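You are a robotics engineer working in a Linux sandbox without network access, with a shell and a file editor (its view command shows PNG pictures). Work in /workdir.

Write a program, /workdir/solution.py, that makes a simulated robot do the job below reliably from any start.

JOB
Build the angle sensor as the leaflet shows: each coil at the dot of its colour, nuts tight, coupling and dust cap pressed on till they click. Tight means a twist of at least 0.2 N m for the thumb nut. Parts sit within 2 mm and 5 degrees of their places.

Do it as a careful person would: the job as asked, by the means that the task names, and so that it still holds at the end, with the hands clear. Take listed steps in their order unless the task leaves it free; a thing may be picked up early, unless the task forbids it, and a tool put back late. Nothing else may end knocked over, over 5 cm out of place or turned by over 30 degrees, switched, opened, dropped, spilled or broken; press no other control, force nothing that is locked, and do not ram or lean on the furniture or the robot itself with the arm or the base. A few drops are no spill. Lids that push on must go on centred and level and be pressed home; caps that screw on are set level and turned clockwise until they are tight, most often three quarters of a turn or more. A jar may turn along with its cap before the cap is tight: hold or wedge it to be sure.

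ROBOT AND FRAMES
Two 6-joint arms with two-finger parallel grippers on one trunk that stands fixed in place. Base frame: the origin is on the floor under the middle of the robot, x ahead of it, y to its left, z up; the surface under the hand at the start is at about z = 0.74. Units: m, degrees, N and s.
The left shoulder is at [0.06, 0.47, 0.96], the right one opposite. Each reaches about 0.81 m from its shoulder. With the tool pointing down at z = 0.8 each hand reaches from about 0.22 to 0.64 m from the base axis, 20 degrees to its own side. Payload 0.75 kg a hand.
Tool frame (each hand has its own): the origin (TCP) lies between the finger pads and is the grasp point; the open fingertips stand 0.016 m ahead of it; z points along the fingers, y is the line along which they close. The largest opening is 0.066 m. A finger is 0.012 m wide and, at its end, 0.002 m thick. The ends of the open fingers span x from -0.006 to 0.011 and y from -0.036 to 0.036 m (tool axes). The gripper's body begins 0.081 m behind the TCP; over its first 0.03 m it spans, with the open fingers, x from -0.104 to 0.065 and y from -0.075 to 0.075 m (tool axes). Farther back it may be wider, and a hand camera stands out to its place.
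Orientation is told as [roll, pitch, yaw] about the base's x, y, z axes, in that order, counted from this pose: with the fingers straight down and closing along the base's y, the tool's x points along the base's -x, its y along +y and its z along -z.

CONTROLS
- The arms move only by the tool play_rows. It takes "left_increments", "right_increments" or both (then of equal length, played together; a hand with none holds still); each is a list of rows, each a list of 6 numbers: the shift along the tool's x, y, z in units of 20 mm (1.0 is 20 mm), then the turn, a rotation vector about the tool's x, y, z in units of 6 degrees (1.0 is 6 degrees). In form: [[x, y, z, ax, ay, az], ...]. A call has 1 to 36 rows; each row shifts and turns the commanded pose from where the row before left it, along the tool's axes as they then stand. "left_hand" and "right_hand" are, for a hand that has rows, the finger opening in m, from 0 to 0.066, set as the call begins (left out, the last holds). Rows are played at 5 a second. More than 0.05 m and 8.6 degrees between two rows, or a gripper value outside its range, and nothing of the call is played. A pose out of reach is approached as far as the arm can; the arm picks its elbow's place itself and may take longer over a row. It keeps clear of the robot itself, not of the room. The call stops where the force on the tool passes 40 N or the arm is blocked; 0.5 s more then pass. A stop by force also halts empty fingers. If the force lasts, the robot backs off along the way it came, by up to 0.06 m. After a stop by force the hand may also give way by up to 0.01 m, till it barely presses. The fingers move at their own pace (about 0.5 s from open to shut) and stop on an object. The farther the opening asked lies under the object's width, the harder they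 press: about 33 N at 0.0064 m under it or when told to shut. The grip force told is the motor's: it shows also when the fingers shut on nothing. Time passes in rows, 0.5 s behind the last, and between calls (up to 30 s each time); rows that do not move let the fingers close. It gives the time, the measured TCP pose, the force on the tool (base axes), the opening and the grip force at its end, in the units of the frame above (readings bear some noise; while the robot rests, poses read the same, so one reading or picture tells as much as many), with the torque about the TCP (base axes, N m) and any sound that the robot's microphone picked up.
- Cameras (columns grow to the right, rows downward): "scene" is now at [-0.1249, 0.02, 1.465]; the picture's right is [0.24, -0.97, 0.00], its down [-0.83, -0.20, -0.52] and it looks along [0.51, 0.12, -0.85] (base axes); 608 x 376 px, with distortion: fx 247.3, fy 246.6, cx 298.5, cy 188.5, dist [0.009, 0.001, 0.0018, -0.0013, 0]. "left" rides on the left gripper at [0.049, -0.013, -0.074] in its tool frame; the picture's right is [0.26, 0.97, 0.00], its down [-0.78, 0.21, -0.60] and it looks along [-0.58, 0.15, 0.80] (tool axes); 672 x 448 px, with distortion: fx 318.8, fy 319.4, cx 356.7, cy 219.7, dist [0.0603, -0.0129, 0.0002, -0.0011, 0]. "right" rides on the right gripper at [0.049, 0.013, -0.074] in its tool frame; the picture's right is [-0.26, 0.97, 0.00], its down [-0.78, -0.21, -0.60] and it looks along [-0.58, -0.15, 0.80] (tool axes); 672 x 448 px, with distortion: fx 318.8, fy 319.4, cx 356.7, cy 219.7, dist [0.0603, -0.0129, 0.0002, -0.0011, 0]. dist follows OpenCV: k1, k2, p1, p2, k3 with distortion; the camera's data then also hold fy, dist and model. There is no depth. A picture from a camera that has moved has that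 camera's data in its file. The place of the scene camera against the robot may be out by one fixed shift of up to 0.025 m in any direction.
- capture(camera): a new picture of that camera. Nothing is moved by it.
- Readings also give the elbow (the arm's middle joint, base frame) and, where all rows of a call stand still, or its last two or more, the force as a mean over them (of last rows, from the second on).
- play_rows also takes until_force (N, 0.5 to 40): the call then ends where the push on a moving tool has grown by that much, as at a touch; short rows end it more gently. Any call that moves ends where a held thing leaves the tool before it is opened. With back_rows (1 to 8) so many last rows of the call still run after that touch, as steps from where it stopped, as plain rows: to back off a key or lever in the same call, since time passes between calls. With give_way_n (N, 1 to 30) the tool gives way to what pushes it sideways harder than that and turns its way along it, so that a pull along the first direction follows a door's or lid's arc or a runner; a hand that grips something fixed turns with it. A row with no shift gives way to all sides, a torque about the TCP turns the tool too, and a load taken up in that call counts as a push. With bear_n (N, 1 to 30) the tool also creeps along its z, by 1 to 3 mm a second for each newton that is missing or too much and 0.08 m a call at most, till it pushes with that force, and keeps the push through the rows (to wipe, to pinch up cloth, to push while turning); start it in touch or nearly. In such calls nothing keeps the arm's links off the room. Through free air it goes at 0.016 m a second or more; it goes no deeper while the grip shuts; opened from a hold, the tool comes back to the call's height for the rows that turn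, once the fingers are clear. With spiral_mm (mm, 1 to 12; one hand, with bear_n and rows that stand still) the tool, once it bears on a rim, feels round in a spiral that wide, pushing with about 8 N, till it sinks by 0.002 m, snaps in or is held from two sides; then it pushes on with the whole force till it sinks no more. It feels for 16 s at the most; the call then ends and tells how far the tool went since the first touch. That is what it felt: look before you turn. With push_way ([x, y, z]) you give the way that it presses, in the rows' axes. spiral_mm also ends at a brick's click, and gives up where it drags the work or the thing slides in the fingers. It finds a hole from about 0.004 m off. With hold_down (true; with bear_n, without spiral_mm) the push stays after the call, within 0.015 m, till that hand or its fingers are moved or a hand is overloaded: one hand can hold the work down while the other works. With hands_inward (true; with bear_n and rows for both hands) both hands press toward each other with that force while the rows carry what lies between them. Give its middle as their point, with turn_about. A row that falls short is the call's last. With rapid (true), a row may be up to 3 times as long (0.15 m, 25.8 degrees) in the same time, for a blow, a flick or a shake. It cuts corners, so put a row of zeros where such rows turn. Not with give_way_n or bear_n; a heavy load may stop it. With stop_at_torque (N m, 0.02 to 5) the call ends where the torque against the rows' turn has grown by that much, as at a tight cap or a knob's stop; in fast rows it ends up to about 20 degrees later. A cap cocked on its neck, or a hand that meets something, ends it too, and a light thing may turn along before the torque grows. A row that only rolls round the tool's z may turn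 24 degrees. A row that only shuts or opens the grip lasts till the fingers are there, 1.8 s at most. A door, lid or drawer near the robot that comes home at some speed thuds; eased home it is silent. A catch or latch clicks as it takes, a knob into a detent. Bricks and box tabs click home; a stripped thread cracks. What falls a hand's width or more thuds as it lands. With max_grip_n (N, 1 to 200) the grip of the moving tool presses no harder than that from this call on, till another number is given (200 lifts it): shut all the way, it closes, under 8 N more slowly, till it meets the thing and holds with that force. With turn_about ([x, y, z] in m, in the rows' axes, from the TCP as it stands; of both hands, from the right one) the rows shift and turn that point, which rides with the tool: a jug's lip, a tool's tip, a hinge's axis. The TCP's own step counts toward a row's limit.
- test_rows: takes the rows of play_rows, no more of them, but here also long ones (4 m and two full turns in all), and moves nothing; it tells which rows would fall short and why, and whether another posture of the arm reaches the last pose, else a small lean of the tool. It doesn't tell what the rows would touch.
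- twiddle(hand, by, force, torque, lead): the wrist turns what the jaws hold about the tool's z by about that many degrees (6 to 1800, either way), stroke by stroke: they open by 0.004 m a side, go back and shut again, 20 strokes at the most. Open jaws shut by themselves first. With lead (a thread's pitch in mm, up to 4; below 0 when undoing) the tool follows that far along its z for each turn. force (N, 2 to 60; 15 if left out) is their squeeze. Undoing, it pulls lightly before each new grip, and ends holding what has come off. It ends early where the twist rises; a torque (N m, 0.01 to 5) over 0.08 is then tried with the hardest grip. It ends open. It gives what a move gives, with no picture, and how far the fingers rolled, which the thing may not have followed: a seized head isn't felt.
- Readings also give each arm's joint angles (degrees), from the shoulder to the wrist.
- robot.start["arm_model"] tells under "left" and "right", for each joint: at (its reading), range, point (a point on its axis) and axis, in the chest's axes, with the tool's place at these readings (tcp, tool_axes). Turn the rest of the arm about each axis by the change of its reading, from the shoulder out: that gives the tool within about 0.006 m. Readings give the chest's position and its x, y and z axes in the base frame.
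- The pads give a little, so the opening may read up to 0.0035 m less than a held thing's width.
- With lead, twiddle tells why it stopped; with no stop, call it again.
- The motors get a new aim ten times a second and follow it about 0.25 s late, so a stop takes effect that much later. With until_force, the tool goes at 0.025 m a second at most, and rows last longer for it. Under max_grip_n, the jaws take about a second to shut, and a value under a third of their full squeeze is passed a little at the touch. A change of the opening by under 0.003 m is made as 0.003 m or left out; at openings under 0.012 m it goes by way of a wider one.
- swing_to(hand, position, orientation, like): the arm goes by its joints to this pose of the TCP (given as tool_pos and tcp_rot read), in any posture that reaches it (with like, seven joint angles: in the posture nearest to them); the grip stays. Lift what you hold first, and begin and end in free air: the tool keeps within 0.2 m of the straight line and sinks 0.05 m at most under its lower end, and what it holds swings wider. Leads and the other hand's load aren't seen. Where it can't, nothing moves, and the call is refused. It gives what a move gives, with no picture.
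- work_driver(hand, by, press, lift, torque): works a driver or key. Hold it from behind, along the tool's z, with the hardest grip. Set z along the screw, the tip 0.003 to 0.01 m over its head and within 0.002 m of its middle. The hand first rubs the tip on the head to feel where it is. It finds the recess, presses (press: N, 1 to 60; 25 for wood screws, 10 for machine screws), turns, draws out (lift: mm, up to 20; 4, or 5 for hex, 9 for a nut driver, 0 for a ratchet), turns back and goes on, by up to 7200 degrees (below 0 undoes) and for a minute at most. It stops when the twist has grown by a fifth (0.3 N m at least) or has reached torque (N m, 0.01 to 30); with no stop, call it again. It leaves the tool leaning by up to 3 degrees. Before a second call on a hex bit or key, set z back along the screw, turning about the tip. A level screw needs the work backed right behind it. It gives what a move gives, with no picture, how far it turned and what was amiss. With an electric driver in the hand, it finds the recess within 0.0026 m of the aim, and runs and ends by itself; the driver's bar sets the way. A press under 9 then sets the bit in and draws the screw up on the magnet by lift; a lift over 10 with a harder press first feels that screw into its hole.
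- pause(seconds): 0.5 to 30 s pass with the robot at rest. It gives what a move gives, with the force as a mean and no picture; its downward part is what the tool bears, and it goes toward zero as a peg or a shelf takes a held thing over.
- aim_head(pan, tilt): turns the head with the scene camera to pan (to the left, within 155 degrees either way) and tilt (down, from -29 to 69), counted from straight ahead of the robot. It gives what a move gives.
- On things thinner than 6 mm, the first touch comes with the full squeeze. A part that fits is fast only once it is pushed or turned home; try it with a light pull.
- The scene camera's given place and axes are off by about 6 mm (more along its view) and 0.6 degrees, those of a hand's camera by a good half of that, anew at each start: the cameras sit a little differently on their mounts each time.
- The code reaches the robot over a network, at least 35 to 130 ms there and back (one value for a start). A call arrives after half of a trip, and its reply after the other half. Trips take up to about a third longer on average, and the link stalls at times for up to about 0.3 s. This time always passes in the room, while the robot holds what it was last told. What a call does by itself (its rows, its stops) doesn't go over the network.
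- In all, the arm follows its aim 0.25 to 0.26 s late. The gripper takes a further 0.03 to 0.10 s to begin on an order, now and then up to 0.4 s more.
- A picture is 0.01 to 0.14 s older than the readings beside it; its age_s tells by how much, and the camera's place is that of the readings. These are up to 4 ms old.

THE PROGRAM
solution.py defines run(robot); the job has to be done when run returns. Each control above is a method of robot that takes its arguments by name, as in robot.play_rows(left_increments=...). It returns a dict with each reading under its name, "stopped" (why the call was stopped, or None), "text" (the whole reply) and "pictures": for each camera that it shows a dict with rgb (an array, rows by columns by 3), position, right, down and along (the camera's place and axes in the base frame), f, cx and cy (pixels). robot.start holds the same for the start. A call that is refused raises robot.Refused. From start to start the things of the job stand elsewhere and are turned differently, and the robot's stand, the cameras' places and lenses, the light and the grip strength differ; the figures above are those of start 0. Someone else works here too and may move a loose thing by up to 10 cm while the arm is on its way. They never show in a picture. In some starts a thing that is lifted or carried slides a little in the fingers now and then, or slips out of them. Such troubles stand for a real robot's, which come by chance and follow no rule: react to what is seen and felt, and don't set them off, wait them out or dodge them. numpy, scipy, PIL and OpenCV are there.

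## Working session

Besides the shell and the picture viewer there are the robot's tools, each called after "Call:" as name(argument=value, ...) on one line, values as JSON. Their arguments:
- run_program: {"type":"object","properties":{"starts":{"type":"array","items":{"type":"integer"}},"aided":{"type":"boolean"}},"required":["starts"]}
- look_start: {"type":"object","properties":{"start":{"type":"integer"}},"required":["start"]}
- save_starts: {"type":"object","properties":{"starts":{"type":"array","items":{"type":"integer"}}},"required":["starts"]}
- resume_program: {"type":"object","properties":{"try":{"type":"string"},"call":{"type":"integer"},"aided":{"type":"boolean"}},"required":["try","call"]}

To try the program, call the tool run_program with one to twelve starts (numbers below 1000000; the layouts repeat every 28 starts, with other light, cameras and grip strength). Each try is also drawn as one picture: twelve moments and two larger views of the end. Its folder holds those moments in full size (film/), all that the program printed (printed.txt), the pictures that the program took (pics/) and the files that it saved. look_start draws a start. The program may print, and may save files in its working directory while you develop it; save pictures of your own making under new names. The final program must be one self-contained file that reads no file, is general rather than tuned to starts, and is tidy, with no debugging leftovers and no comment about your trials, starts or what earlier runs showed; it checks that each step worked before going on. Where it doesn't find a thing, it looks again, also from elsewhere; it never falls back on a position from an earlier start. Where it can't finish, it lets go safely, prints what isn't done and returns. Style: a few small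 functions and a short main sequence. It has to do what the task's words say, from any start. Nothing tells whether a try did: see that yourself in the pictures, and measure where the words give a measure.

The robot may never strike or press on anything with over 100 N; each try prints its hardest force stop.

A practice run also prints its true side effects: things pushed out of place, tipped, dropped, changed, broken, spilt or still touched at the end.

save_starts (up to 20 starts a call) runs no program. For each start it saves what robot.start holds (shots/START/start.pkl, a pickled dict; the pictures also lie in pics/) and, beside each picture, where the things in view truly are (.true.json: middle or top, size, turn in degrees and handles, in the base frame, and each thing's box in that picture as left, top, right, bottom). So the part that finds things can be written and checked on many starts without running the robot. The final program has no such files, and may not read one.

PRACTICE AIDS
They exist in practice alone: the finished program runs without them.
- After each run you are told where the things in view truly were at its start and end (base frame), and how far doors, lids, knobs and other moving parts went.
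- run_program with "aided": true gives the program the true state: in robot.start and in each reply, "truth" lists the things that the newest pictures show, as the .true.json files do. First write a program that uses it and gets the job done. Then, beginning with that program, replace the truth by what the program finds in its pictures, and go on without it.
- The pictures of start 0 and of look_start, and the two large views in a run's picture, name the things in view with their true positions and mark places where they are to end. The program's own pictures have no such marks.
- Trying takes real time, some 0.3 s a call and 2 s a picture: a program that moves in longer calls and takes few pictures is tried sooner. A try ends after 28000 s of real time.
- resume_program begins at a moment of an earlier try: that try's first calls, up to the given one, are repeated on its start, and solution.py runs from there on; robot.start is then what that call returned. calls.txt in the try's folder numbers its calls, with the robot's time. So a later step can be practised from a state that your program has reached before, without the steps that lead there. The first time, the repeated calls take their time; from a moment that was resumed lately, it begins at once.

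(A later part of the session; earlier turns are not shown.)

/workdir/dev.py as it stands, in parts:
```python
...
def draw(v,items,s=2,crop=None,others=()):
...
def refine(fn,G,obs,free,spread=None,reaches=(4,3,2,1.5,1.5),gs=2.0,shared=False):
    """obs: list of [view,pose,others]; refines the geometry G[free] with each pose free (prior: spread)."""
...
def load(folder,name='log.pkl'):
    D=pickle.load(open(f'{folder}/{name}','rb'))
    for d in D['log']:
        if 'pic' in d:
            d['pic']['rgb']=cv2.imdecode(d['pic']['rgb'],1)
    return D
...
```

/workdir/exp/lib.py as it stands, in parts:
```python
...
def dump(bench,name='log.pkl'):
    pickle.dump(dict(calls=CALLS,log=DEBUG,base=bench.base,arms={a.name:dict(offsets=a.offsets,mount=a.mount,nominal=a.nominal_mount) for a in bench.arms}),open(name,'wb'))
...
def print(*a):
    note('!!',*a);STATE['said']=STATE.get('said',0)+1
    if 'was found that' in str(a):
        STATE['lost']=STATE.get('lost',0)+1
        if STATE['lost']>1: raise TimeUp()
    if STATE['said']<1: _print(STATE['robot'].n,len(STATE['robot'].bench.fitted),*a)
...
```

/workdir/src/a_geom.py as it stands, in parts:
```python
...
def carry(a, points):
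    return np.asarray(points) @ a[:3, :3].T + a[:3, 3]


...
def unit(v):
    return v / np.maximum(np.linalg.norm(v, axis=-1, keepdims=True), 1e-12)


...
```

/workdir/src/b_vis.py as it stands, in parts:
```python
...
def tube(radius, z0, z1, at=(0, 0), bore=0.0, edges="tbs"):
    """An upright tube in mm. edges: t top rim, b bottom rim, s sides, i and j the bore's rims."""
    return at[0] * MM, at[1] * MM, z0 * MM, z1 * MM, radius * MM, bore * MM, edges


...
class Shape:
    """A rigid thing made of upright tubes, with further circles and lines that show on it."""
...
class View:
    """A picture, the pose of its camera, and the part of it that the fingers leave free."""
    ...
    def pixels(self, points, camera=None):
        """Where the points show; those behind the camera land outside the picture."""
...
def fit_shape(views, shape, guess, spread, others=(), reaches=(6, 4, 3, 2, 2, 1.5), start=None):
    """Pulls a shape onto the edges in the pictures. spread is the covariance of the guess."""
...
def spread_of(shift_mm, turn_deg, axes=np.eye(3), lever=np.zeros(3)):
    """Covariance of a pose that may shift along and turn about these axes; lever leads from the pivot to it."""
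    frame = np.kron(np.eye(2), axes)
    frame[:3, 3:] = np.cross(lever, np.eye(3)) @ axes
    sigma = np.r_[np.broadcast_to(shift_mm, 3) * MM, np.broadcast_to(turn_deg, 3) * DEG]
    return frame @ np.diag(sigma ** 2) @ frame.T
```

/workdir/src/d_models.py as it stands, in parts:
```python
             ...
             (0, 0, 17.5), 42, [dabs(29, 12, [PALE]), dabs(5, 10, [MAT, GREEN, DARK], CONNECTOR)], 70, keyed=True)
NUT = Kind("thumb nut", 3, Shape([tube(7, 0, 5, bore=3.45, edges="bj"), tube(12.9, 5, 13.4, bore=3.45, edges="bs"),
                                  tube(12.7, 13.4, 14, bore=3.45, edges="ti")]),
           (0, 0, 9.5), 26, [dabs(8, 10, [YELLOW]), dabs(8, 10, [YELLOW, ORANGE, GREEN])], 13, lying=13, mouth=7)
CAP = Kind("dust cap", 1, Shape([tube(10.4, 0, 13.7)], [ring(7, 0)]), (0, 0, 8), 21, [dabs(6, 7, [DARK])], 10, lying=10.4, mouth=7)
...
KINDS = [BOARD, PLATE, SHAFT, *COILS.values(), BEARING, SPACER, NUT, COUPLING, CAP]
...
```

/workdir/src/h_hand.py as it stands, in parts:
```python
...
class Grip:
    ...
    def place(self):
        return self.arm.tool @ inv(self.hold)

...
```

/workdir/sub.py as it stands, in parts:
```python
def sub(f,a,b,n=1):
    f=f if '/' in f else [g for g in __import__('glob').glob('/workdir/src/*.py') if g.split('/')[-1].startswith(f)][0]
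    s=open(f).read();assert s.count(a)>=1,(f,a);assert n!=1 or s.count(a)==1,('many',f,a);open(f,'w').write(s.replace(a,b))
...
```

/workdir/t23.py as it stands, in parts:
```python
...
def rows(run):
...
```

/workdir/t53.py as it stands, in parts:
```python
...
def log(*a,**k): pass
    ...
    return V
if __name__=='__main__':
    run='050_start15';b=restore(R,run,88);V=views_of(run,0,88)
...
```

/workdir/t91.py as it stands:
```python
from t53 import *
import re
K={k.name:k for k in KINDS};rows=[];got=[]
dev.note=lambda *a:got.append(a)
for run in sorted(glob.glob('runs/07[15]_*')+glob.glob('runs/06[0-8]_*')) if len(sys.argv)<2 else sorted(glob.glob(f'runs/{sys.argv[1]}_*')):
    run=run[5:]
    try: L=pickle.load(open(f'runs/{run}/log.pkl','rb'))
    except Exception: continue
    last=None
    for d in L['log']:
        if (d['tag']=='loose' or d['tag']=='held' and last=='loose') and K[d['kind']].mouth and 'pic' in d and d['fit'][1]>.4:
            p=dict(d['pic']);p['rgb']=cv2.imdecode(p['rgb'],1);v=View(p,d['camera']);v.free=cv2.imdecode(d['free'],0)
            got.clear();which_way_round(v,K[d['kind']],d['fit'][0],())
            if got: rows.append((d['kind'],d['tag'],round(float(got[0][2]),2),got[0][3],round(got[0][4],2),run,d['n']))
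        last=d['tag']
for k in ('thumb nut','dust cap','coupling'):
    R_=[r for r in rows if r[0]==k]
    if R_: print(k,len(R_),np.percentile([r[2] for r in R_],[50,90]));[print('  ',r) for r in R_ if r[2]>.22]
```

```bash
cd /workdir && cat src/a_geom.py src/b_vis.py
```

```text
"""Builds the angle sensor as its leaflet shows.

Both arms are calibrated on the sensor's base and the parts are found with the hand cameras. Each part is then
fetched, lined up by sight, felt onto its guide and checked in its seat. The main sequence is run(), at the end.
"""
import contextlib
import copy
import functools
import itertools
from collections import namedtuple

import cv2
import numpy as np
from scipy.ndimage import maximum_filter1d
from scipy.optimize import least_squares
from scipy.sparse.csgraph import dijkstra
from scipy.spatial.transform import Rotation

MM = 0.001
DEG = np.pi / 180
UP = np.array([0.0, 0.0, 1.0])


class Mishap(Exception):
    """A step did not work and is to be tried afresh."""


class Slip(Mishap):
    """The held part has left the fingers."""


# ---------------------------------------------------------------- poses

def turn(vector):
    return cv2.Rodrigues(np.asarray(vector, float))[0]


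def turn_of(matrix):
    return Rotation.from_matrix(matrix).as_rotvec()


def rot_y(angle):
    return turn([0, angle, 0])


def rot_z(angle):
    return turn([0, 0, angle])


def pose(place=(0, 0, 0), axes=np.eye(3)):
    out = np.eye(4)
    out[:3, :3], out[:3, 3] = axes, place
    return out


def inv(a):
    return pose(-a[:3, :3].T @ a[:3, 3], a[:3, :3].T)


def carry(a, points):
    return np.asarray(points) @ a[:3, :3].T + a[:3, 3]


def shifted(a, by):
    return pose(a[:3, 3] + by, a[:3, :3])


def nudged(a, step):
    """The pose shifted by step[:3] and turned about its own origin by step[3:]."""
    return pose(a[:3, 3] + step[:3], turn(step[3:]) @ a[:3, :3])


def step_between(a, b):
    return np.r_[b[:3, 3] - a[:3, 3], turn_of(b[:3, :3] @ a[:3, :3].T)]


def unit(v):
    return v / np.maximum(np.linalg.norm(v, axis=-1, keepdims=True), 1e-12)


def polar(radius, degrees):
    return radius * np.cos(degrees * DEG), radius * np.sin(degrees * DEG)


def yaw_of(a):
    return np.arctan2(a[1, 0], a[0, 0])


def wrap(angle):
    return (angle + np.pi) % (2 * np.pi) - np.pi


# ---------------------------------------------------------------- shapes and their outlines

def tube(radius, z0, z1, at=(0, 0), bore=0.0, edges="tbs"):
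    """An upright tube in mm. edges: t top rim, b bottom rim, s sides, i and j the bore's rims."""
    return at[0] * MM, at[1] * MM, z0 * MM, z1 * MM, radius * MM, bore * MM, edges


def ring(radius, z, at=(0, 0)):
    return at[0] * MM, at[1] * MM, z * MM, radius * MM


def polygon(corners, z):
    points = [np.array([x, y, z]) * MM for x, y in corners]
    return list(zip(points, points[1:] + points[:1]))


class Shape:
    """A rigid thing made of upright tubes, with further circles and lines that show on it."""

    def __init__(self, tubes, rings=(), lines=()):
        self.pieces = list(tubes), list(rings), list(lines)
        self.tubes = np.array([t[:6] for t in tubes])
        rings, sides = list(rings), []
        for x, y, z0, z1, radius, bore, edges in tubes:
            rims = {"t": (z1, radius), "b": (z0, radius), "i": (z1, bore), "j": (z0, bore)}
            rings += [(x, y) + rims[e] for e in edges if e in rims]
            if "s" in edges:
                count = int(np.clip((z1 - z0) / (1.7 * MM), 1, 24))
                heights = z0 + (np.arange(count) + 0.5) / count * (z1 - z0)
                sides += [(x, y, z, radius, way) for z in heights for way in (-1, 1)]
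        self.sides = np.array(sides).reshape(-1, 5)
        points, ways = [], []
        for x, y, z, radius in rings:
            count = int(np.clip(radius / (0.27 * MM), 16, 110))
            a = (np.arange(count) + 0.5) / count * 2 * np.pi
            points.append(np.c_[x + radius * np.cos(a), y + radius * np.sin(a), z + 0 * a])
            ways.append(np.c_[-np.sin(a), np.cos(a), 0 * a])
        for start, end in lines:
            count = int(np.clip(np.linalg.norm(end - start) / (3.1 * MM), 3, 36))
            points.append(start + np.outer((np.arange(count) + 0.5) / count, end - start))
            ways.append(np.tile(unit(end - start), (count, 1)))
        self.points, self.ways = np.vstack(points), np.vstack(ways)
        x, y, z0, z1, radius, _ = self.tubes.T
        self.middle = np.array([0, 0, (z0.min() + z1.max()) / 2])
        self.size = np.hypot(np.hypot(x, y) + radius, np.maximum(z1 - self.middle[2], self.middle[2] - z0)).max()

    def joined(self, other, by):
        """This shape with another one set upright on it."""
        tubes, rings, lines = other.pieces
        return Shape(self.pieces[0] + [(t[0] + by[0], t[1] + by[1], t[2] + by[2], t[3] + by[2]) + t[4:] for t in tubes],
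                     self.pieces[1] + [(r[0] + by[0], r[1] + by[1], r[2] + by[2], r[3]) for r in rings],
                     self.pieces[2] + [(a + by, b + by) for a, b in lines])

    def gap(self, points):
        """The distance from each point, given in the shape's frame, to the nearest tube."""
        x, y, z0, z1, radius, _ = self.tubes.T
        side = np.hypot(points[..., 0, None] - x, points[..., 1, None] - y) - radius
        end = np.maximum(z0 - points[..., 2, None], points[..., 2, None] - z1)
        outside = np.hypot(np.maximum(side, 0), np.maximum(end, 0))
        return (outside + np.minimum(np.maximum(side, end), 0)).min(-1)

    def lowest(self, place):
        """The height of the shape's lowest point in this pose."""
        x, y, z0, z1, radius, _ = self.tubes.T
        ends = carry(place, np.c_[np.r_[x, x], np.r_[y, y], np.r_[z0, z1]])
        return (ends[:, 2] - np.r_[radius, radius] * np.hypot(*place[:2, 2])).min()

    def outline(self, eye):
        """Points on the edges as seen from eye, and the edges' directions there."""
        away = eye[:2] - self.sides[:, :2]
        radius = self.sides[:, 3]
        spread = np.arccos(np.minimum(radius / np.maximum(np.linalg.norm(away, axis=1), 1e-9), 1))
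        a = np.arctan2(away[:, 1], away[:, 0]) + self.sides[:, 4] * spread
        sides = self.sides[:, :3] + radius[:, None] * np.c_[np.cos(a), np.sin(a), 0 * a]
        return np.vstack([self.points, sides]), np.vstack([self.ways, np.tile(UP, (len(a), 1))])

    def hides(self, eye, points, grow):
        """Which points the tubes, made larger by grow, hide from eye."""
        ray = points - eye
        x, y, z0, z1, radius, bore = (c[None, :] for c in self.tubes.T)
        dx, dy, dz = (np.where(abs(c) < 1e-9, 1e-9, c)[:, None] for c in ray.T)
        low, high = (z0 - grow - eye[2]) / dz, (z1 + grow - eye[2]) / dz
        flat = dx * dx + dy * dy
        middle = ((x - eye[0]) * dx + (y - eye[1]) * dy) / flat
        miss = (x - eye[0]) ** 2 + (y - eye[1]) ** 2 - middle ** 2 * flat
        outer = np.sqrt(np.maximum((radius + grow) ** 2 - miss, 0) / flat)
        inner = np.sqrt(np.maximum(np.where(bore > 0, bore - grow, 0) ** 2 - miss, 0) / flat)
        enter = np.maximum(np.maximum(np.minimum(low, high), middle - outer), 0)
        leave = np.minimum(np.minimum(np.maximum(low, high), middle + outer), 1)
        return ((enter < leave) & ((enter < middle - inner) | (leave > middle + inner))).any(1)


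OTHER, MAT, GREEN, DARK, PALE, RED, ORANGE, YELLOW, BLUE = range(9)


def colour_classes(rgb):
    """A colour class for each pixel; brightness and the hue of green are taken relative to the table's mat."""
    hue, saturation, value = cv2.split(cv2.cvtColor(rgb / 255, cv2.COLOR_RGB2HSV))
    mat = (abs(hue - 160) < 12) & (saturation > 0.4)
    mat_hue, mat_value = (np.median(hue[mat]), np.median(value[mat])) if mat.mean() > 0.05 else (158, 0.75)
    grey = saturation < 0.27
    return np.select(
        [(value < 0.16) | grey & (value < 0.57 * mat_value), grey, abs(hue - mat_hue - 6) < 15, (hue > 95) & (hue < 160),
         (hue > 200) & (hue < 260), (hue < 12) | (hue > 335), hue < 33, hue < 75],
        [DARK, PALE, MAT, GREEN, BLUE, RED, ORANGE, YELLOW], OTHER).astype(np.uint8)


def camera_pose(picture):
    axes = np.stack([picture["right"], picture["down"], picture["along"]], 1)
    return pose(picture["position"], turn(turn_of(axes)))


class View:
    """A picture, the pose of its camera, and the part of it that the fingers leave free."""

    def __init__(self, picture, camera):
        self.rgb, self.camera = picture["rgb"], camera
        self.matrix = np.array([[picture["f"], 0, picture["cx"]], [0, picture["fy"], picture["cy"]], [0, 0, 1]])
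        self.dist = np.asarray(picture["dist"], float)
        self.free = np.zeros(self.rgb.shape[:2], np.uint8)
        self.free[3:-3, 3:-3] = 1
        smooth = cv2.GaussianBlur(self.rgb.astype(np.float32), (0, 0), 0.7)
        self.slopes = [cv2.Scharr(smooth, cv2.CV_32F, 1 - k, k).astype(np.int16) for k in (0, 1)]
        self.classes = colour_classes(smooth)

    def pixels(self, points, camera=None):
        """Where the points show; those behind the camera land outside the picture."""
        local = carry(inv(self.camera if camera is None else camera), points)
        depth = np.maximum(local[..., 2], 1e-3)
        x, y = np.clip(local[..., 0] / depth, -1.9, 1.9), np.clip(local[..., 1] / depth, -1.9, 1.9)
        k1, k2, p1, p2, _ = self.dist
        r2 = x * x + y * y
        gain = 1 + k1 * r2 + k2 * np.minimum(r2, 3) ** 2
        u = x * gain + 2 * p1 * x * y + p2 * (r2 + 2 * x * x)
        v = y * gain + p1 * (r2 + 2 * y * y) + 2 * p2 * x * y
        out = np.stack([u, v], -1) * self.matrix.diagonal()[:2] + self.matrix[:2, 2]
        return np.where(local[..., 2:] > 0.01, out, -1e3)

    def sample(self, image, pixels):
        grid = np.asarray(pixels, np.float32).reshape(len(pixels), -1, 2)
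        out = cv2.remap(image, grid, None, cv2.INTER_LINEAR)
        return out.reshape(pixels.shape[:-1] + image.shape[2:])

    def cells(self, pixels):
        u, v = np.moveaxis(np.rint(pixels).astype(int), -1, 0)
        return np.clip(v, 0, self.free.shape[0] - 1), np.clip(u, 0, self.free.shape[1] - 1)

    def shows(self, pixels):
        return self.free[self.cells(pixels)] > 0

    def colours(self, points):
        """The colour class in which each point shows, or -1 where the picture does not reach."""
        cells = self.cells(self.pixels(points))
        return np.where(self.free[cells] > 0, self.classes[cells].astype(int), -1)

    def edge_strength(self, pixels, normals):
        """How much more the colour changes across the expected edge than along it."""
        gx, gy = (self.sample(s, pixels) / np.float32(32) for s in self.slopes)
        nx, ny = normals.T[..., None, None].astype(np.float32)
        across = np.linalg.norm(gx * nx + gy * ny, axis=-1)
        along = np.linalg.norm(gx * ny - gy * nx, axis=-1)
        return np.maximum(across - along, 0)


Edges = namedtuple("Edges", "points pixels normals index")
Fit = namedtuple("Fit", "pose score count information")


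def visible_edges(view, shape, place, others=()):
    """The edges of a shape at this place that the picture should show."""
    eye = view.camera[:3, 3]
    own_eye = carry(inv(place), eye)
    points, ways = shape.outline(own_eye)
    world = carry(place, points)
    pixels = view.pixels(world)
    index = np.flatnonzero(view.shows(pixels))
    index = index[~shape.hides(own_eye, points[index], -0.15 * MM)]
    for other, other_place in others:
        back = inv(other_place)
        index = index[~other.hides(carry(back, eye), carry(back, world[index]), 0.6 * MM)]
    way = view.pixels(carry(place, points[index] + 0.2 * MM * ways[index])) - pixels[index]
    return Edges(world[index], pixels[index], unit(way[:, ::-1] * [1, -1]), index)


def find_edges(view, edges, reach):
    """For each expected edge point, the offset in pixels to the likeliest edge and its weight."""
    offsets = np.arange(-reach - 0.5, reach + 0.6, 0.5)
    strength = view.edge_strength(edges.pixels[:, None] + offsets[:, None] * edges.normals[:, None], edges.normals)
    middle = strength[:, 1:-1]
    peak = (middle >= strength[:, :-2]) & (middle > strength[:, 2:])
    merit = peak * middle / (middle + 6) * np.exp(-0.5 * (offsets[1:-1] / (0.8 * reach)) ** 2)
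    best = merit.argmax(1)
    rows = np.arange(len(best))
    a, b, c = (strength[rows, best + k] for k in range(3))
    offset = offsets[best + 1] + 0.25 * np.clip((a - c) / np.minimum(a - 2 * b + c, -1e-6), -1, 1)
    return offset, peak[rows, best] * b * b / (b * b + 25)


def edge_gains(view, edges, centre):
    """Pixels that each edge point moves across its edge per shift and per turn about centre."""
    local = carry(inv(view.camera), edges.points)
    scale = view.matrix[0, 0] / local[:, 2:]
    push = np.c_[edges.normals, -(edges.normals * local[:, :2]).sum(1) / local[:, 2]] * scale
    push = push @ view.camera[:3, :3].T
    return np.c_[push, np.cross(edges.points - centre, push)]


def fit_shape(views, shape, guess, spread, others=(), reaches=(6, 4, 3, 2, 2, 1.5), start=None):
    """Pulls a shape onto the edges in the pictures. spread is the covariance of the guess."""
    prior = np.linalg.inv(spread)
    place, information = guess if start is None else start, prior
    for reach in reaches:
        seen = [(view, visible_edges(view, shape, place, others)) for view in views]
        found = [find_edges(view, edges, reach) + (edge_gains(view, edges, place[:3, 3]),)
                 for view, edges in seen if len(edges.index) >= 8]
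        if not found:
            return Fit(guess, 0.0, 0, prior)
        offset, weight, gains = (np.concatenate(column) for column in zip(*found))
        drift, step = step_between(guess, place), np.zeros(6)
        for width in (0.7 * reach, 0.4 * reach, 0.3 * reach):
            trust = weight / (1 + ((offset - gains @ step) / width) ** 2) ** 2
            trust *= 0.5 / max(0.3 * reach, 0.5) ** 2
            information = prior + gains.T @ (trust[:, None] * gains)
            step = np.linalg.solve(information, gains.T @ (trust * offset) - prior @ drift)
        place = nudged(place, step)
    score = np.mean(weight / (1 + ((offset - gains @ step) / 0.8) ** 4))
    return Fit(place, score, len(offset), information)


def likely_shifts(view, edges, reach, count):
    """The shifts of the picture, within reach pixels, at which the edges fit best."""
    stride = max(1.0, reach / 22)
    line = np.arange(-reach, reach + 0.1, stride)
    shifts = np.stack(np.meshgrid(line, line), -1).reshape(-1, 2)
    pick = np.linspace(0, len(edges.index) - 1, min(len(edges.index), 120)).astype(int)
    strength = view.edge_strength(edges.pixels[pick, None] + shifts, edges.normals[pick])
    merit = (strength / (strength + 4)).mean(0).reshape(len(line), -1)
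    peaks = np.flatnonzero(merit == cv2.dilate(merit, np.ones((5, 5))))
    return shifts[peaks[np.argsort(-merit.ravel()[peaks])[:count]]]


def search_shape(view, shape, guess, spread, others=(), reach=20, count=3, reaches=(4, 3, 2, 2, 1.5)):
    """As fit_shape, from a guess that may be out by up to reach pixels."""
    edges = visible_edges(view, shape, guess, others)
    if len(edges.index) < 8:
        return Fit(guess, 0.0, 0, np.linalg.inv(spread))
    gains = edge_gains(view, edges, guess[:3, 3])
    solve = np.linalg.solve(np.linalg.inv(spread) + gains.T @ gains, gains.T)
    fits = [fit_shape([view], shape, guess, spread, others, reaches, nudged(guess, solve @ (edges.normals @ shift)))
            for shift in likely_shifts(view, edges, reach, count)]
    return max(fits, key=lambda fit: fit.score * min(1, fit.count / (0.7 * len(edges.index))))


def spread_of(shift_mm, turn_deg, axes=np.eye(3), lever=np.zeros(3)):
    """Covariance of a pose that may shift along and turn about these axes; lever leads from the pivot to it."""
    frame = np.kron(np.eye(2), axes)
    frame[:3, 3:] = np.cross(lever, np.eye(3)) @ axes
    sigma = np.r_[np.broadcast_to(shift_mm, 3) * MM, np.broadcast_to(turn_deg, 3) * DEG]
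    return frame @ np.diag(sigma ** 2) @ frame.T
```

```bash
cd /workdir && cat src/c_arm.py; cat dev.py sub.py show.py
```

```text
# ---------------------------------------------------------------- the arms

SIDES = {"left": -1, "right": 1}
DOWN = np.diag([-1.0, 1.0, -1.0])
UPPER_ARM, UPPER_ARM_BEND, FOREARM, HAND = np.hypot(0.0595, 0.3), np.arctan2(0.0595, 0.3), 0.3, 0.1997
JOINT_LOW = np.array([-75, -98, 28, -169, 10, -169]) * DEG
JOINT_HIGH = np.array([125, 68, 170, 169, 121, 169]) * DEG
FRICTION, FRICTION_PER_SAG = np.array([0.2, 0.1, 0.04, 0.04, 0.06, 0.15]) * DEG, 0.55
STIFFNESS = np.array([3, 4.7, 4, 1, 2.4, 0.2]) / DEG
SCATTER, DRIFT, LOST = (0.6 * MM) ** 2, (0.35 * MM) ** 2, (15 * MM) ** 2  # variances: of a move, per move, after a stop
ROW_UNITS = np.array([20 * MM] * 3 + [6 * DEG] * 3)
OPEN, GENTLE, FIRM = 0.066, 10, 60
FINGER = np.array([(14.6, -1.4, 9.2, 0.2, 2.3), (-42, -26, 24.3, 5, 27), (-47, -28, 28, 5.4, 29), (-54, -29, 29.8, 6, 30),
                   (-61, -29, 26, 6, 30), (-81, -24, 22, 4, 30)]) * MM  # sections: z, span in x, span in y
PALM = np.array([(-30, 30), (-75, 75), (-106, -81)])


def box_points(x, y, z, pitch):
    """Points on the faces of a box whose spans are given in mm."""
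    lines = [np.linspace(low, high, int((high - low) / pitch) + 2) for low, high in (x, y, z)]
    grid = np.stack(np.meshgrid(*lines), -1).reshape(-1, 3)
    return grid[((grid == grid.min(0)) | (grid == grid.max(0))).any(1)] * MM


def box_gap(coordinates, spans):
    """How far points, given as their x, y and z, lie outside a box with these spans."""
    beyond = np.array([np.maximum(low - c, c - high) for c, (low, high) in zip(coordinates, spans)])
    return np.linalg.norm(np.maximum(beyond, 0), axis=0) + np.minimum(beyond.max(0), 0)


def finger_points(opening, heights, across):
    """Points round one finger's sections at these heights along the tool."""
    x0, x1, y0, y1 = (np.interp(-heights, -FINGER[:, 0], column)[:, None] for column in FINGER.T[1:])
    a, b = (g.ravel() for g in np.meshgrid(np.linspace(0, 1, across), [0, 0.5, 1]))
    points = np.broadcast_arrays(x0 + a * (x1 - x0), opening / 2 + y0 + b * (y1 - y0), heights[:, None])
    return np.stack(points, -1).reshape(-1, 3)


@functools.lru_cache(64)
def gripper_points(side, opening):
    finger = finger_points(opening, np.r_[14.6:-20:-3.5, -20:-82:-6] * MM, 6)
    camera = box_points((-7.5, 7.5), (-7.5, 7.5), (-15, 0), 5) @ turn(np.array([-0.15 * side, -0.62, 0])).T
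    return np.vstack([finger, finger * [1, -1, 1], camera + np.array([49, 13 * side, -74]) * MM,
                      box_points(*PALM, 12), box_points((30, 60), (-20, 20), (-104, -90), 10),
                      box_points((-104, -66), (-48, 48), (-145, -105), 19), box_points((-36, 36), (-36, 36), (-230, -106), 30)])


def shoulder(side):
    return np.array([0.06, -0.47 * side, 0.96])


def tool_pose(side, q):
    heading = rot_z(side * q[0])
    reach = UPPER_ARM * rot_y(q[1] + UPPER_ARM_BEND)[:, 2] + FOREARM * rot_y(q[1] + q[2])[:, 2]
    axes = heading @ rot_y(q[1] + q[2]) @ rot_z(side * q[3]) @ rot_y(q[4]) @ rot_z(side * q[5])
    return pose(shoulder(side) + heading @ reach + HAND * axes[:, 2], axes)


def joints_for(side, tool):
    """Joint angles for a tool pose or a stack of them; a pose out of reach gives a straight elbow."""
    wrist = tool[..., :3, 3] - HAND * tool[..., :3, 2] - shoulder(side)
    heading = np.arctan2(wrist[..., 1], wrist[..., 0])
    out, up = np.hypot(wrist[..., 0], wrist[..., 1]), wrist[..., 2]
    bend = np.arccos(np.clip((out ** 2 + up ** 2 - UPPER_ARM ** 2 - FOREARM ** 2) / (2 * UPPER_ARM * FOREARM), -1, 1))
    lean = np.arctan2(out, up) - np.arctan2(FOREARM * np.sin(bend), UPPER_ARM + FOREARM * np.cos(bend))
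    ch, sh, cp, sp = np.cos(heading), np.sin(heading), np.cos(lean + bend), np.sin(lean + bend)
    forearm = np.stack([ch * cp, sh * cp, -sp, -sh, ch, 0 * ch, ch * sp, sh * sp, cp], -1).reshape(heading.shape + (3, 3))
    m = forearm @ tool[..., :3, :3]
    return np.stack([side * heading, lean - UPPER_ARM_BEND, bend + UPPER_ARM_BEND,
                     side * np.arctan2(m[..., 1, 2], m[..., 0, 2]), np.arccos(np.clip(m[..., 2, 2], -1, 1)),
                     side * np.arctan2(m[..., 2, 1], -m[..., 2, 0])], -1)


def jacobian(side, q):
    tool = tool_pose(side, q)
    return np.array([step_between(tool, tool_pose(side, q + step)) for step in 1e-5 * np.eye(6)]).T / 1e-5


def sag(side, q):
    """How far the joints give under the weight of the arm."""
    lever = -jacobian(side, q)[2]
    upper, fore = lever[1] - lever[2], FOREARM * np.sin(q[1] + q[2])
    hand = lever[2] - fore
    return np.array([0, 3 * upper + 2.1 * fore + 0.5 * hand, 1.9 * fore + hand, 3.3 * lever[3], 1.6 * lever[4], 0]) * DEG


def line_between(a, b, stride, swing=7 * DEG):
    """Poses along the straight way from a to b, b included."""
    step = step_between(a, b)
    count = max(1, int(np.ceil(max(np.linalg.norm(step[:3]) / stride, np.linalg.norm(step[3:]) / swing) - 0.05)))
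    return [nudged(a, step * (k + 1) / count) for k in range(count)]


class Arm:
    """One arm. Poses are true ones: the joints' offsets, sag and friction are allowed for here."""

    def __init__(self, robot, name):
        self.robot, self.name, self.side = robot, name, SIDES[name]
        self.offsets, self.way, self.doubt = np.zeros(6), np.zeros(6), np.full(6, LOST)
        self.heard, self.snags = "", []
        self.take(robot.start)
        self.goal, self.command = self.joints, self.reading
        self.nominal_mount = self.mount = inv(self.reading) @ camera_pose(robot.start["pictures"][name])
        self.lens = View(robot.start["pictures"][name], self.mount)
        self.mask_fingers(self.lens)

    def take(self, reply):
        axes = Rotation.from_euler("xyz", reply[self.name + "_tcp_rot"], degrees=True).as_matrix() @ DOWN
        self.reading = pose(reply[self.name + "_tool_pos"], axes)
        self.width, self.twist = reply[self.name + "_width"], -axes[:, 2] @ reply[self.name + "_wrist_torque"]
        self.load = reply[self.name + "_ft_force"][2]
        self.heard += reply.get("heard") or ""

    @property
    def joints(self):
        return joints_for(self.side, self.reading) + self.offsets

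    @property
    def tool(self):
        return tool_pose(self.side, self.joints)

    def room(self, tools):
        """The least room that any joint has left in these poses; a stretched arm is unsteady and needs more."""
        q = joints_for(self.side, tools) - self.offsets
        return np.minimum((q - JOINT_LOW) * [1, 1, 0.3, 1, 1, 1], JOINT_HIGH - q).min(-1)

    def aim(self, tool):
        """The pose to command next so that the tool comes to this one."""
        q = joints_for(self.side, tool)
        self.way = np.clip(self.way + (q - self.goal) / (0.04 * DEG), -1, 1)
        self.goal = q
        give = sag(self.side, q)
        q = q - self.offsets - give + (FRICTION + FRICTION_PER_SAG * abs(give)) * self.way
        return tool_pose(self.side, np.clip(q, JOINT_LOW - 4 * DEG, JOINT_HIGH + 4 * DEG))

    def rows_to(self, command, rapid):
        rows = []
        for stop in line_between(self.command, command, 45 * MM, (24 if rapid else 8) * DEG):
            step = inv(self.command) @ stop
            row = np.round(np.r_[step[:3, 3], turn_of(step[:3, :3])] / ROW_UNITS, 2)
            self.command = self.command @ pose((row * ROW_UNITS)[:3], turn((row * ROW_UNITS)[3:]))
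            rows.append(row.tolist())
        return rows

    def play(self, rows, opening=None, **options):
        """Plays the rows and returns why they stopped short, if they did; losing a part is a mishap."""
        if opening is not None:
            options[self.name + "_hand"] = float(np.clip(opening, 0, OPEN))
        for first in range(0, len(rows), 36):
            reply = self.robot.play_rows(**{self.name + "_increments": rows[first:first + 36]}, **options)
            self.take(reply)
            stopped = reply["stopped"] or next((key for key in reply if "out of reach" in key), None)
            if stopped:
                note("STOP", stopped[:110])
                self.goal, self.command, self.doubt = self.joints, self.reading, np.full(6, LOST)
                if "left the tool" in stopped:
                    raise Slip("the part slipped out of the fingers")
                return stopped
        return None

    def follow(self, tools, **options):
        return self.play([row for tool in tools for row in self.rows_to(self.aim(tool), "rapid" in options)], **options)

    def learn(self, rows=1):
        """After a move through free air, puts a fair share of the error down to the commanded pose."""
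        error = step_between(tool_pose(self.side, self.goal - self.offsets), self.reading)
        stretch = 0.85 / np.tan(np.clip(self.goal[2] - UPPER_ARM_BEND, 0.3, 1.4) / 2)
        doubt = self.doubt + DRIFT * rows
        gain = doubt / (doubt + SCATTER * np.array([1, 1, stretch ** 2, 1, 1, 1]))
        self.goal, self.command, self.doubt = self.joints, nudged(self.command, gain * error), (1 - gain) * doubt

    def move(self, tool, stride=20 * MM, **options):
        return self.follow(line_between(tool_pose(self.side, self.goal), tool, stride), **options)

    def glide(self, tools, **options):
        """Follows poses that lie in free air, and remembers a posture in which that fails."""
        if self.follow(tools, **options):
            self.snags.append(self.joints)
            raise Mishap("the arm met something on its way")
        self.learn(len(tools))

    def go(self, tool, stride=10 * MM, **options):
        self.glide(line_between(tool_pose(self.side, self.goal), tool, stride), **options)

    def settle(self, tool, points, sideways, height, tries=5):
        """Corrects the tool's pose till points that ride with it are that near their places, or it rests on something."""
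        for _ in range(tries):
            miss = carry(self.tool, points) - carry(tool, points)
            if np.linalg.norm(miss[:, :2], axis=1).max() < sideways and abs(miss[:, 2].mean()) < height or self.load > 15:
                break
            self.go(tool)

    def relax(self):
        """Stops pressing on whatever the tool touches."""
        here = self.tool
        self.goal, self.way = self.joints, np.zeros(6)
        self.follow([here] * 2)

    def comes_free(self):
        """Pulls lightly and tells whether what the fingers hold comes along, and does so with little force."""
        here, self.goal = self.tool, self.joints
        for heights in ((2, 4, 6), (6.5, 7)):
            self.follow([shifted(here, z * MM * UP) for z in heights])
            if self.tool[2, 3] - here[2, 3] > max(2.5, 1.2 - 0.4 * self.load) * MM:
                return True
        self.relax()
        return False

    def leaning(self, tool, depth):
        """The pose to aim at so that the shoulder alone presses down by this much."""
        q = joints_for(self.side, tool)
        return tool_pose(self.side, q + np.eye(6)[1] * depth / np.linalg.norm(tool[:2, 3] - shoulder(self.side)[:2]))

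    def pressing(self, tool, point, force):
        """The pose to aim at so that a point that rides with the tool presses straight down with this force."""
        q = joints_for(self.side, tool)
        load = np.r_[-force * UP, np.cross(tool[:3, :3] @ point, -force * UP)]
        return tool_pose(self.side, q + jacobian(self.side, q).T @ load / STIFFNESS)

    def swing(self, tool):
        command = self.aim(tool)
        self.take(self.robot.swing_to(
            hand=self.name, position=command[:3, 3].tolist(),
            orientation=Rotation.from_matrix(command[:3, :3] @ DOWN).as_euler("xyz", degrees=True).tolist(),
            like=np.insert(joints_for(self.side, command) / DEG, 2, 0).tolist()))
        self.command = command

    def grip(self, opening, **options):
        return self.play([[0] * 6], opening, **options)

    def look(self):
        picture = self.robot.capture(camera=self.name)["pictures"][self.name]
        read = joints_for(self.side, camera_pose(picture) @ inv(self.nominal_mount))
        view = View(picture, tool_pose(self.side, read + self.offsets) @ self.mount)
        view.read_joints = read
        self.mask_fingers(view)
        return view

    def mask_fingers(self, view):
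        for (top, *_), (bottom, *_) in zip(FINGER, FINGER[1:]):
            for way in (1, -1):
                pixels = view.pixels(finger_points(self.width, np.linspace(top, bottom, 5), 5) * [1, way, 1], self.mount)
                hull = cv2.convexHull(np.rint(pixels[pixels[:, 0] > -999]).astype(np.int32))
                cv2.fillConvexPoly(view.free, hull, 0)
                cv2.polylines(view.free, [hull], True, 0, 7 if top == FINGER[0, 0] else 15)
import pickle,sys,glob,time
for _f in sorted(glob.glob('/workdir/src/*.py')): exec(compile(open(_f).read(),_f,'exec'))
from mont import mont
np.set_printoptions(precision=2,suppress=True,linewidth=200)
def campose(p):
    U,_,V=np.linalg.svd(np.stack([p['right'],p['down'],p['along']],1)); return pose(p['position'],U@V)
def darkmask(v):
    d=(v.smooth.max(2)<62).astype(np.uint8); d=cv2.morphologyEx(d,cv2.MORPH_OPEN,np.ones((5,5)))
    n,lab=cv2.connectedComponents(d); m=np.isin(lab,[l for l in set(lab[330,[5,100,570,666]])|set(lab[440,[60,150,560,620]]) if l])
    v.free&=1-cv2.dilate(m.astype(np.uint8),np.ones((7,7)))
def draw(v,items,s=2,crop=None,others=()):
    im=cv2.resize(v.rgb[...,::-1],None,fx=s,fy=s,interpolation=cv2.INTER_CUBIC)
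    allp=[]
    for sh,T in items:
        e=visible_edges(v,sh,T,[o for o in list(items)+list(others) if o[1] is not T])
        allp.append(e.pixels)
        for p in e.pixels: cv2.circle(im,tuple(np.rint(((p+.5)*s-.5)*16).astype(int)),14,(255,0,255),-1,cv2.LINE_AA,4)
    if crop:
        P=np.vstack(allp); c=(P.min(0)+P.max(0))/2*s if len(P) else np.array([300,200])*s
        im=cv2.getRectSubPix(im,(crop,crop) if np.isscalar(crop) else crop,tuple(map(float,np.rint(c))))
    return im
def refine(fn,G,obs,free,spread=None,reaches=(4,3,2,1.5,1.5),gs=2.0,shared=False):
    """obs: list of [view,pose,others]; refines the geometry G[free] with each pose free (prior: spread)."""
    G=dict(G);n=len(free);prior=np.linalg.inv(spread_of(20,10) if spread is None else spread);G0=dict(G);P0=[o[1].copy() for o in obs]
    for reach in reaches:
        S=fn(G);D=[]
        for k in free:
            g=dict(G);g[k]+=1e-4;D.append(fn(g))
        rows=[]
        for o in obs:
            v,T=o[:2];e=visible_edges(v,S,T,o[2] if len(o)>2 else ())
            off,w=find_edges(v,e,reach);eye=carry(inv(T),v.camera[:3,3]);J=edge_gains(v,e,T[:3,3])
            p0=S.outline(eye)[0];Jg=[]
            for d in D:
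                p1=d.outline(eye)[0]
                Jg.append((((p1-p0)[e.index]@T[:3,:3].T)*J[:,:3]).sum(1)/1e-4 if len(p1)==len(p0) else 0*off)
            rows.append((np.c_[np.array(Jg).T,J],off,w))
        x=np.zeros((len(obs),n+6))
        for it in range(3):
            H=np.eye(n)/gs**2;b=np.array([G0[k]-G[k] for k in free])/gs**2;st=[]
            for (J,off,w),xi,o,p0 in zip(rows,x,obs,P0):
                t=w/(1+((off-J@xi)/(0.45*reach))**2)**2;A=J.T@(t[:,None]*J);c=J.T@(t*off);A[n:,n:]+=prior;c[n:]-=prior@step_between(p0,o[1])
                K=np.linalg.inv(A[n:,n:]);H+=A[:n,:n]-A[:n,n:]@K@A[n:,:n];b+=c[:n]-A[:n,n:]@K@c[n:];st.append((K,A,c))
            g=np.linalg.solve(H,b)
            x=np.array([np.r_[g,K@(c[n:]-A[n:,:n]@g)] for K,A,c in st])
        for k,d in zip(free,g): G[k]+=d
        for o,xi in zip(obs,x): o[1]=nudged(o[1],xi[n:])
    sd=np.sqrt(np.diag(np.linalg.inv(H)))
    print(', '.join('%s=%.2f'%(k,G[k])+('(%.1f)'%s if s>0.1 else '') for k,s in zip(free,sd)))
    return G
class FakeRobot:
    def __init__(s,n): s.start=pickle.load(open(f'/workdir/shots/{n}/start.pkl','rb'))
def load(folder,name='log.pkl'):
    D=pickle.load(open(f'{folder}/{name}','rb'))
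    for d in D['log']:
        if 'pic' in d:
            d['pic']['rgb']=cv2.imdecode(d['pic']['rgb'],1)
    return D
def mkview(d,D=None):
    v=View(d['pic'],d['camera']);v.free=cv2.imdecode(d['free'],0) if d['free'][1]==80 and d['free'][2]==78 else np.unpackbits(d['free'])[:v.free.size].reshape(v.free.shape)
    if D is not None and d.get('read') is not None:
        a=D['arms'][d['h']];v.camera=tool_pose(SIDES[d['h']],d['read']+a['offsets'])@a['mount']
    return v
def truth(n):
    import json;seen={}
    for f in glob.glob(f'/workdir/shots/{n%28}/pics/*.true.json'):
        for t in json.load(open(f))['things']: seen[(t['name'],tuple(t['centre']))]=t
    return list(seen.values())
def remask(v,d,D):
    a=Arm.__new__(Arm);a.width=d['w'];a.mount=D['arms'][d['h']]['mount'];v.free[:]=0;v.free[3:-3,3:-3]=1;a.mask_fingers(v);return v
def surveys(n,run='010'):
    D=load(f'runs/{run}_start{n}');return D,[remask(mkview(d,D),d,D) for d in D['log'] if d['tag']=='survey']
def crop_up(v,p,size_mm,out=260,im=None,s=1):
    """crop round point p, turned so that world up is up"""
    c=v.pixels(np.array(p));u=v.pixels(np.array(p)+[0,0,.01])-c;k=out/(size_mm*MM*319/np.linalg.norm(v.camera[:3,3]-p))
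    M=cv2.getRotationMatrix2D(tuple(map(float,(c+.5)*s-.5)),np.degrees(np.arctan2(u[0],-u[1])),k/s);M[:,2]+=out/2-((c+.5)*s-.5)
    return cv2.warpAffine((255*(v.rgb[...,::-1]/255.)**.75).astype(np.uint8) if im is None else im,M,(out,out),flags=cv2.INTER_CUBIC)
def bench_of(folder):
    D=load(folder);n=int(folder.split('start')[1]);b=Bench(FakeRobot(0));b.base=D['base']
    for a in b.arms: a.offsets,a.mount=D['arms'][a.name]['offsets'],D['arms'][a.name]['mount']
    V=[remask(mkview(d,D),d,D) for d in D['log'] if d['tag']=='survey']
    d=[d for d in D['log'] if d['tag']=='scene'][0];head=mkview(d);head.camera=shifted(head.camera,(b.base[:3,3]-d['found'][0][:3,3])*('calls' not in D))
    b.relief=np.maximum(PLATFORM_TOP,skyline(b,head.colours(CHART.points(TABLE))!=MAT,.17))
    T={(t['name'],tuple(t['centre'])):t for c in D.get('calls',[]) for t in c['reply'].get('truth',[])}
    return b,V,head,(list(T.values()) or truth(n)),D
SETS=[f'runs/010_start{n}' for n in(0,3,6,15,21,22)]+[f'runs/035_start{n}' for n in(29,30,37,42,51,54,55)]
NAME={'circuit board':'round circuit board','bearing':'ball bearing','coupling':'shaft coupling'}
def tname(k): return 'coil' if 'coil' in k.name else NAME.get(k.name,k.name)
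def sub(f,a,b,n=1):
    f=f if '/' in f else [g for g in __import__('glob').glob('/workdir/src/*.py') if g.split('/')[-1].startswith(f)][0]
    s=open(f).read();assert s.count(a)>=1,(f,a);assert n!=1 or s.count(a)==1,('many',f,a);open(f,'w').write(s.replace(a,b))
def between(f,a,b,new):
    f=[g for g in __import__('glob').glob('/workdir/src/*.py') if g.split('/')[-1].startswith(f)][0]
    s=open(f).read();i=s.index(a);j=s.index(b,i) if b else len(s);open(f,'w').write(s[:i]+new+s[j:])
# show.py RUN n[:tag] ... : logged pictures with fitted outlines
from dev import *
import re
exec(open('exp/lib.py').read());print=_print
class R: start=None;Refused=None
K={k.name:k for k in KINDS};ims=[];crop=None;s=2
for a in sys.argv[1:]:
    if a[0]=='c': crop=int(a[1:]);continue
    if a[0]=='s': s=float(a[1:]);continue
    if 'start' in a:
        run=a;L=pickle.load(open(f'runs/{run}/log.pkl','rb'));cks=sorted(int(re.findall(r'ck(\d+)',f)[0]) for f in glob.glob(f'runs/{run}/ck*.pkl'));continue
    n=int(a.rstrip('r'));D=[d for d in L['log'] if d['n']==n];d0=[d for d in D if 'pic' in d][0]
    p=dict(d0['pic']);p['rgb']=cv2.imdecode(p['rgb'],1);v=View(p,d0['camera']);v.free=cv2.imdecode(d0['free'],0)
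    b=restore(R,run,max([c for c in cks if c<n] or cks[:1]));items=[]
    for d in D:
        if d.get('fit') is not None: items.append((b.sensor if d['tag'] in('sensor','base') else K[d['kind']].shape,d['fit'][0]))
    im=draw(v,[] if a[-1]=='r' else items,s)
    if crop and items:
        c=v.pixels(carry(items[-1][1],items[-1][0].middle))*s;im=cv2.getRectSubPix(im,(crop,crop),tuple(map(float,np.rint(c))))
    cv2.putText(im,run[-2:]+':'+a,(5,20),0,.7,(0,0,255),2);ims.append(im)
w=max(1,min(len(ims),1400//ims[0].shape[1]));ims+=[0*ims[0]]*(-len(ims)%w)
cv2.imwrite('v/a.png',np.vstack([np.hstack(ims[k:k+w]) for k in range(0,len(ims),w)]))
```

```bash
cd /workdir && cat > t92.py <<'E'
from t53 import *
K={k.name:k for k in KINDS};rows=[]
for run in sorted(glob.glob('runs/07[0-5]_*')+glob.glob('runs/06[0-9]_*')):
    run=run[5:]
    try: L=pickle.load(open(f'runs/{run}/log.pkl','rb'))
    except Exception: continue
    last=None
    for d in L['log']:
        if (d['tag']=='loose' or d['tag']=='held' and last=='loose') and K[d['kind']].mouth and 'pic' in d and d['fit'][1]>.35:
            rows.append((run,d))
        last=d['tag']
pickle.dump(rows,open('v/mouth.pkl','wb'));print(len(rows))
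E
time python t92.py; time python t91.py 2>&1 | tail -40
```

```text
390
thumb nut 265 [0.05 0.2 ]
   ('thumb nut', 'loose', 0.25, 25, -0.71, '067_start125', 545)
   ('thumb nut', 'held', 0.23, 25, -0.77, '067_start130', 663)
   ('thumb nut', 'held', 0.25, 25, -0.76, '067_start132', 562)
   ('thumb nut', 'held', 0.26, 25, -0.75, '067_start150', 525)
   ('thumb nut', 'held', 0.23, 25, -0.76, '067_start38', 655)
   ('thumb nut', 'held', 0.26, 25, -0.75, '067_start44', 681)
   ('thumb nut', 'loose', 0.84, 25, 0.99, '071_start131', 791)
   ('thumb nut', 'loose', 0.34, 25, -0.75, '071_start131', 842)
   ('thumb nut', 'loose', 0.52, 25, -0.89, '071_start131', 845)
   ('thumb nut', 'held', 0.49, 25, -0.79, '071_start131', 855)
   ('thumb nut', 'loose', 0.34, 25, -0.98, '071_start131', 865)
   ('thumb nut', 'loose', 0.57, 25, -0.94, '071_start131', 867)
   ('thumb nut', 'held', 0.4, 25, -0.86, '071_start131', 878)
   ('thumb nut', 'loose', 0.58, 25, -0.97, '075_start146', 1085)
   ('thumb nut', 'loose', 0.4, 25, -0.91, '075_start146', 1087)
   ('thumb nut', 'held', 0.33, 25, -0.85, '075_start146', 1093)
   ('thumb nut', 'loose', 0.37, 25, -0.97, '075_start146', 1127)
   ('thumb nut', 'held', 0.23, 25, -0.73, '075_start152', 517)
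dust cap 63 [0.01 0.03]
coupling 62 [0.01 0.05]
real	0m5.681s
user	0m4.937s
sys	0m0.579s

real	0m13.904s
user	0m13.027s
sys	0m0.931s
```

```bash
cd /workdir && cat > t93.py <<'E'
from t53 import *
K={k.name:k for k in KINDS};rows=pickle.load(open('v/mouth.pkl','rb'));ims=[]
def mk(d):
    p=dict(d['pic']);p['rgb']=cv2.imdecode(p['rgb'],1);v=View(p,d['camera']);v.free=cv2.imdecode(d['free'],0);return v
if __name__=='__main__':
  for run,d in rows:
    if (run=='071_start131' and d['n']>780 or run=='075_start146' and d['n']>1080 or (run,d['n']) in(('067_start125',545),('067_start150',525),('067_start44',681))) and d['kind']=='thumb nut':
        v=mk(d);place=d['fit'][0];kind=NUT
        facing = -unit(v.camera[:3, 3] - place[:3, 3]) @ place[:3, 2]
        under, top = [place, place @ kind.turn_over][::1 if facing > 0 else -1]
        spread = spread_of(1, 4, lever=under[:3, 3] - carry(under, kind.grip))
        f=fit_shape([v], kind.shape, under, spread)
        c=v.pixels(carry(place,kind.shape.middle))
        a=cv2.getRectSubPix(draw(v,[],2),(200,200),tuple(map(float,c*2)));b=cv2.getRectSubPix(draw(v,[(kind.shape,f.pose)],2),(200,200),tuple(map(float,c*2)))
        cv2.putText(a,f"{run[-3:]}:{d['n']} {d['fit'][1]:.2f} {f.score:.2f}",(2,14),0,.45,(0,0,255),1)
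        ims.append(np.vstack([a,b]))
  w=7;ims+=[0*ims[0]]*(-len(ims)%w)
  cv2.imwrite('v/a.png',np.vstack([np.hstack(ims[k:k+w]) for k in range(0,len(ims),w)]))
E
python t93.py
```

```text
(no output)
```

View /workdir/v/a.png

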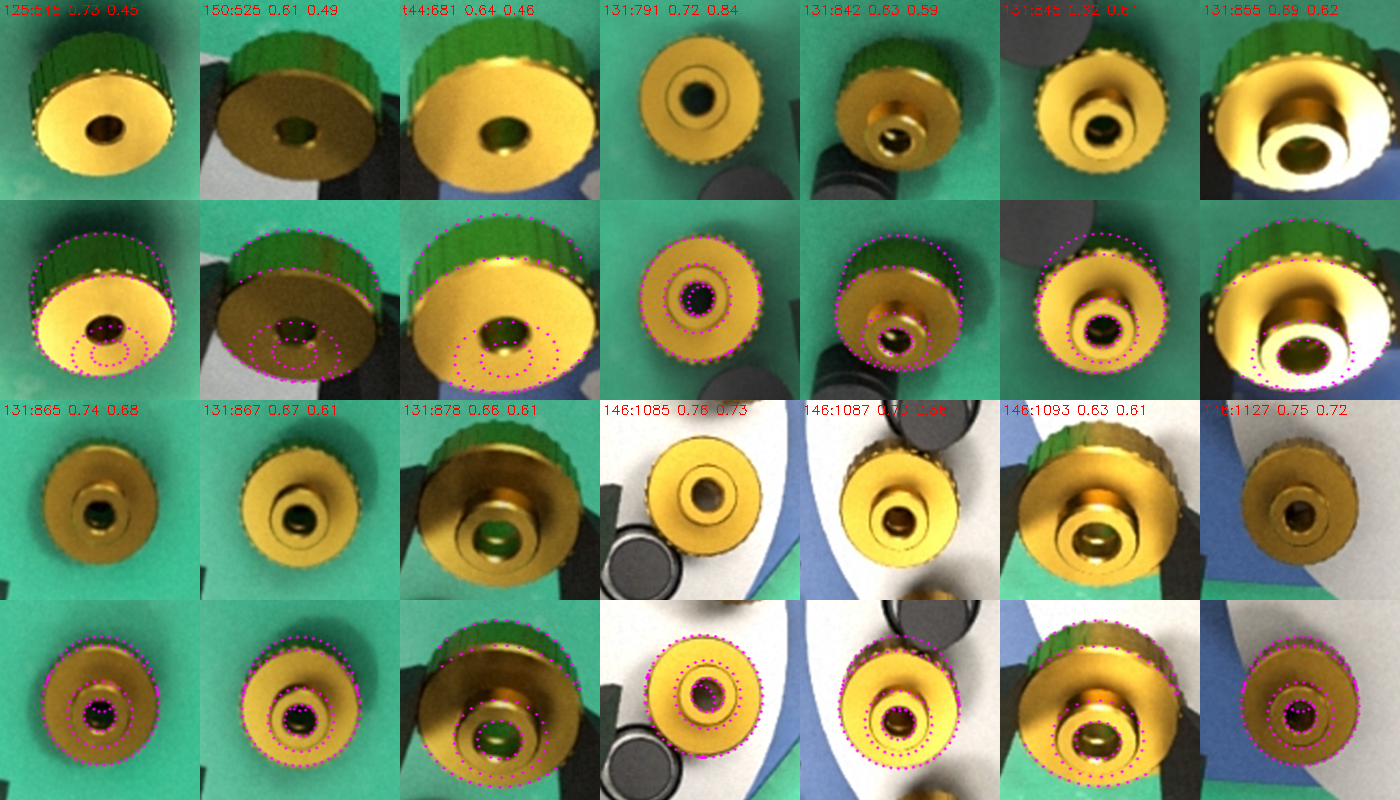

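```bash
cd /workdir && cat > t94.py <<'E'
from t93 import *
obs=[]
for run,d in rows:
    if (run=='071_start131' and d['n']>780 or run=='075_start146' and d['n']>1080) and d['kind']=='thumb nut':
        v=mk(d);place=d['fit'][0];kind=NUT
        facing = -unit(v.camera[:3, 3] - place[:3, 3]) @ place[:3, 2]
        under, top = [place, place @ kind.turn_over][::1 if facing > 0 else -1]
        obs.append([v,under])
def fn(g): return Shape([tube(g['r'], g['z'], 5, bore=g['b'], edges="bj"), tube(12.9, 5, 13.4, bore=3.45, edges="bs"),tube(12.7, 13.4, 14, bore=3.45, edges="ti")])
G=refine(fn,dict(r=6.3,z=0,b=3.45),obs,['r','z','b'],spread_of(2,4))
G=refine(fn,G,obs,['r','z','b'],spread_of(2,4))
print([round(fit_shape([v],fn(G),p,spread_of(1,2)).score,2) for v,p in obs])
E
python t94.py
```

```text
r=6.25, z=0.41(0.1), b=3.57
r=6.24, z=0.42(0.1), b=3.56
[np.float64(0.8), np.float64(0.67), np.float64(0.7), np.float64(0.74), np.float64(0.68), np.float64(0.64), np.float64(0.69), np.float64(0.72), np.float64(0.66), np.float64(0.65), np.float64(0.77)]
```

```bash
cd /workdir && cat > ed.py <<'E'
from sub import *
sub('d','tube(7, 0, 5, bore=3.45, edges="bj")','tube(6.3, 0, 5, bore=3.5, edges="bj")')
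sub('d','13, lying=13, mouth=7)','13, lying=13, mouth=6.25)')
E
python ed.py; python t91.py | tail -40
```

```text
thumb nut 265 [0.13 0.21]
   ('thumb nut', 'loose', 0.23, 23, -0.71, '067_start125', 545)
   ('thumb nut', 'held', 0.23, 23, -0.73, '067_start130', 553)
   ('thumb nut', 'held', 0.23, 23, -0.71, '071_start131', 531)
   ('thumb nut', 'loose', 0.62, 23, 0.99, '071_start131', 791)
   ('thumb nut', 'loose', 0.46, 23, -0.75, '071_start131', 842)
   ('thumb nut', 'loose', 0.69, 23, -0.89, '071_start131', 845)
   ('thumb nut', 'held', 0.47, 23, -0.79, '071_start131', 855)
   ('thumb nut', 'loose', 0.35, 23, -0.98, '071_start131', 865)
   ('thumb nut', 'loose', 0.67, 23, -0.94, '071_start131', 867)
   ('thumb nut', 'held', 0.59, 23, -0.86, '071_start131', 878)
   ('thumb nut', 'held', 0.24, 23, -0.73, '071_start141', 511)
   ('thumb nut', 'held', 0.24, 23, -0.71, '071_start142', 511)
   ('thumb nut', 'loose', 0.23, 23, -0.69, '075_start143', 585)
   ('thumb nut', 'loose', 0.23, 23, -0.7, '075_start143', 604)
   ('thumb nut', 'held', 0.27, 23, -0.74, '075_start143', 738)
   ('thumb nut', 'held', 0.24, 23, -0.82, '075_start146', 831)
   ('thumb nut', 'loose', 0.79, 23, -0.97, '075_start146', 1085)
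   ('thumb nut', 'loose', 0.62, 23, -0.91, '075_start146', 1087)
   ('thumb nut', 'held', 0.67, 23, -0.85, '075_start146', 1093)
   ('thumb nut', 'loose', 0.56, 23, -0.97, '075_start146', 1127)
dust cap 63 [0.01 0.03]
coupling 62 [0.01 0.05]
```

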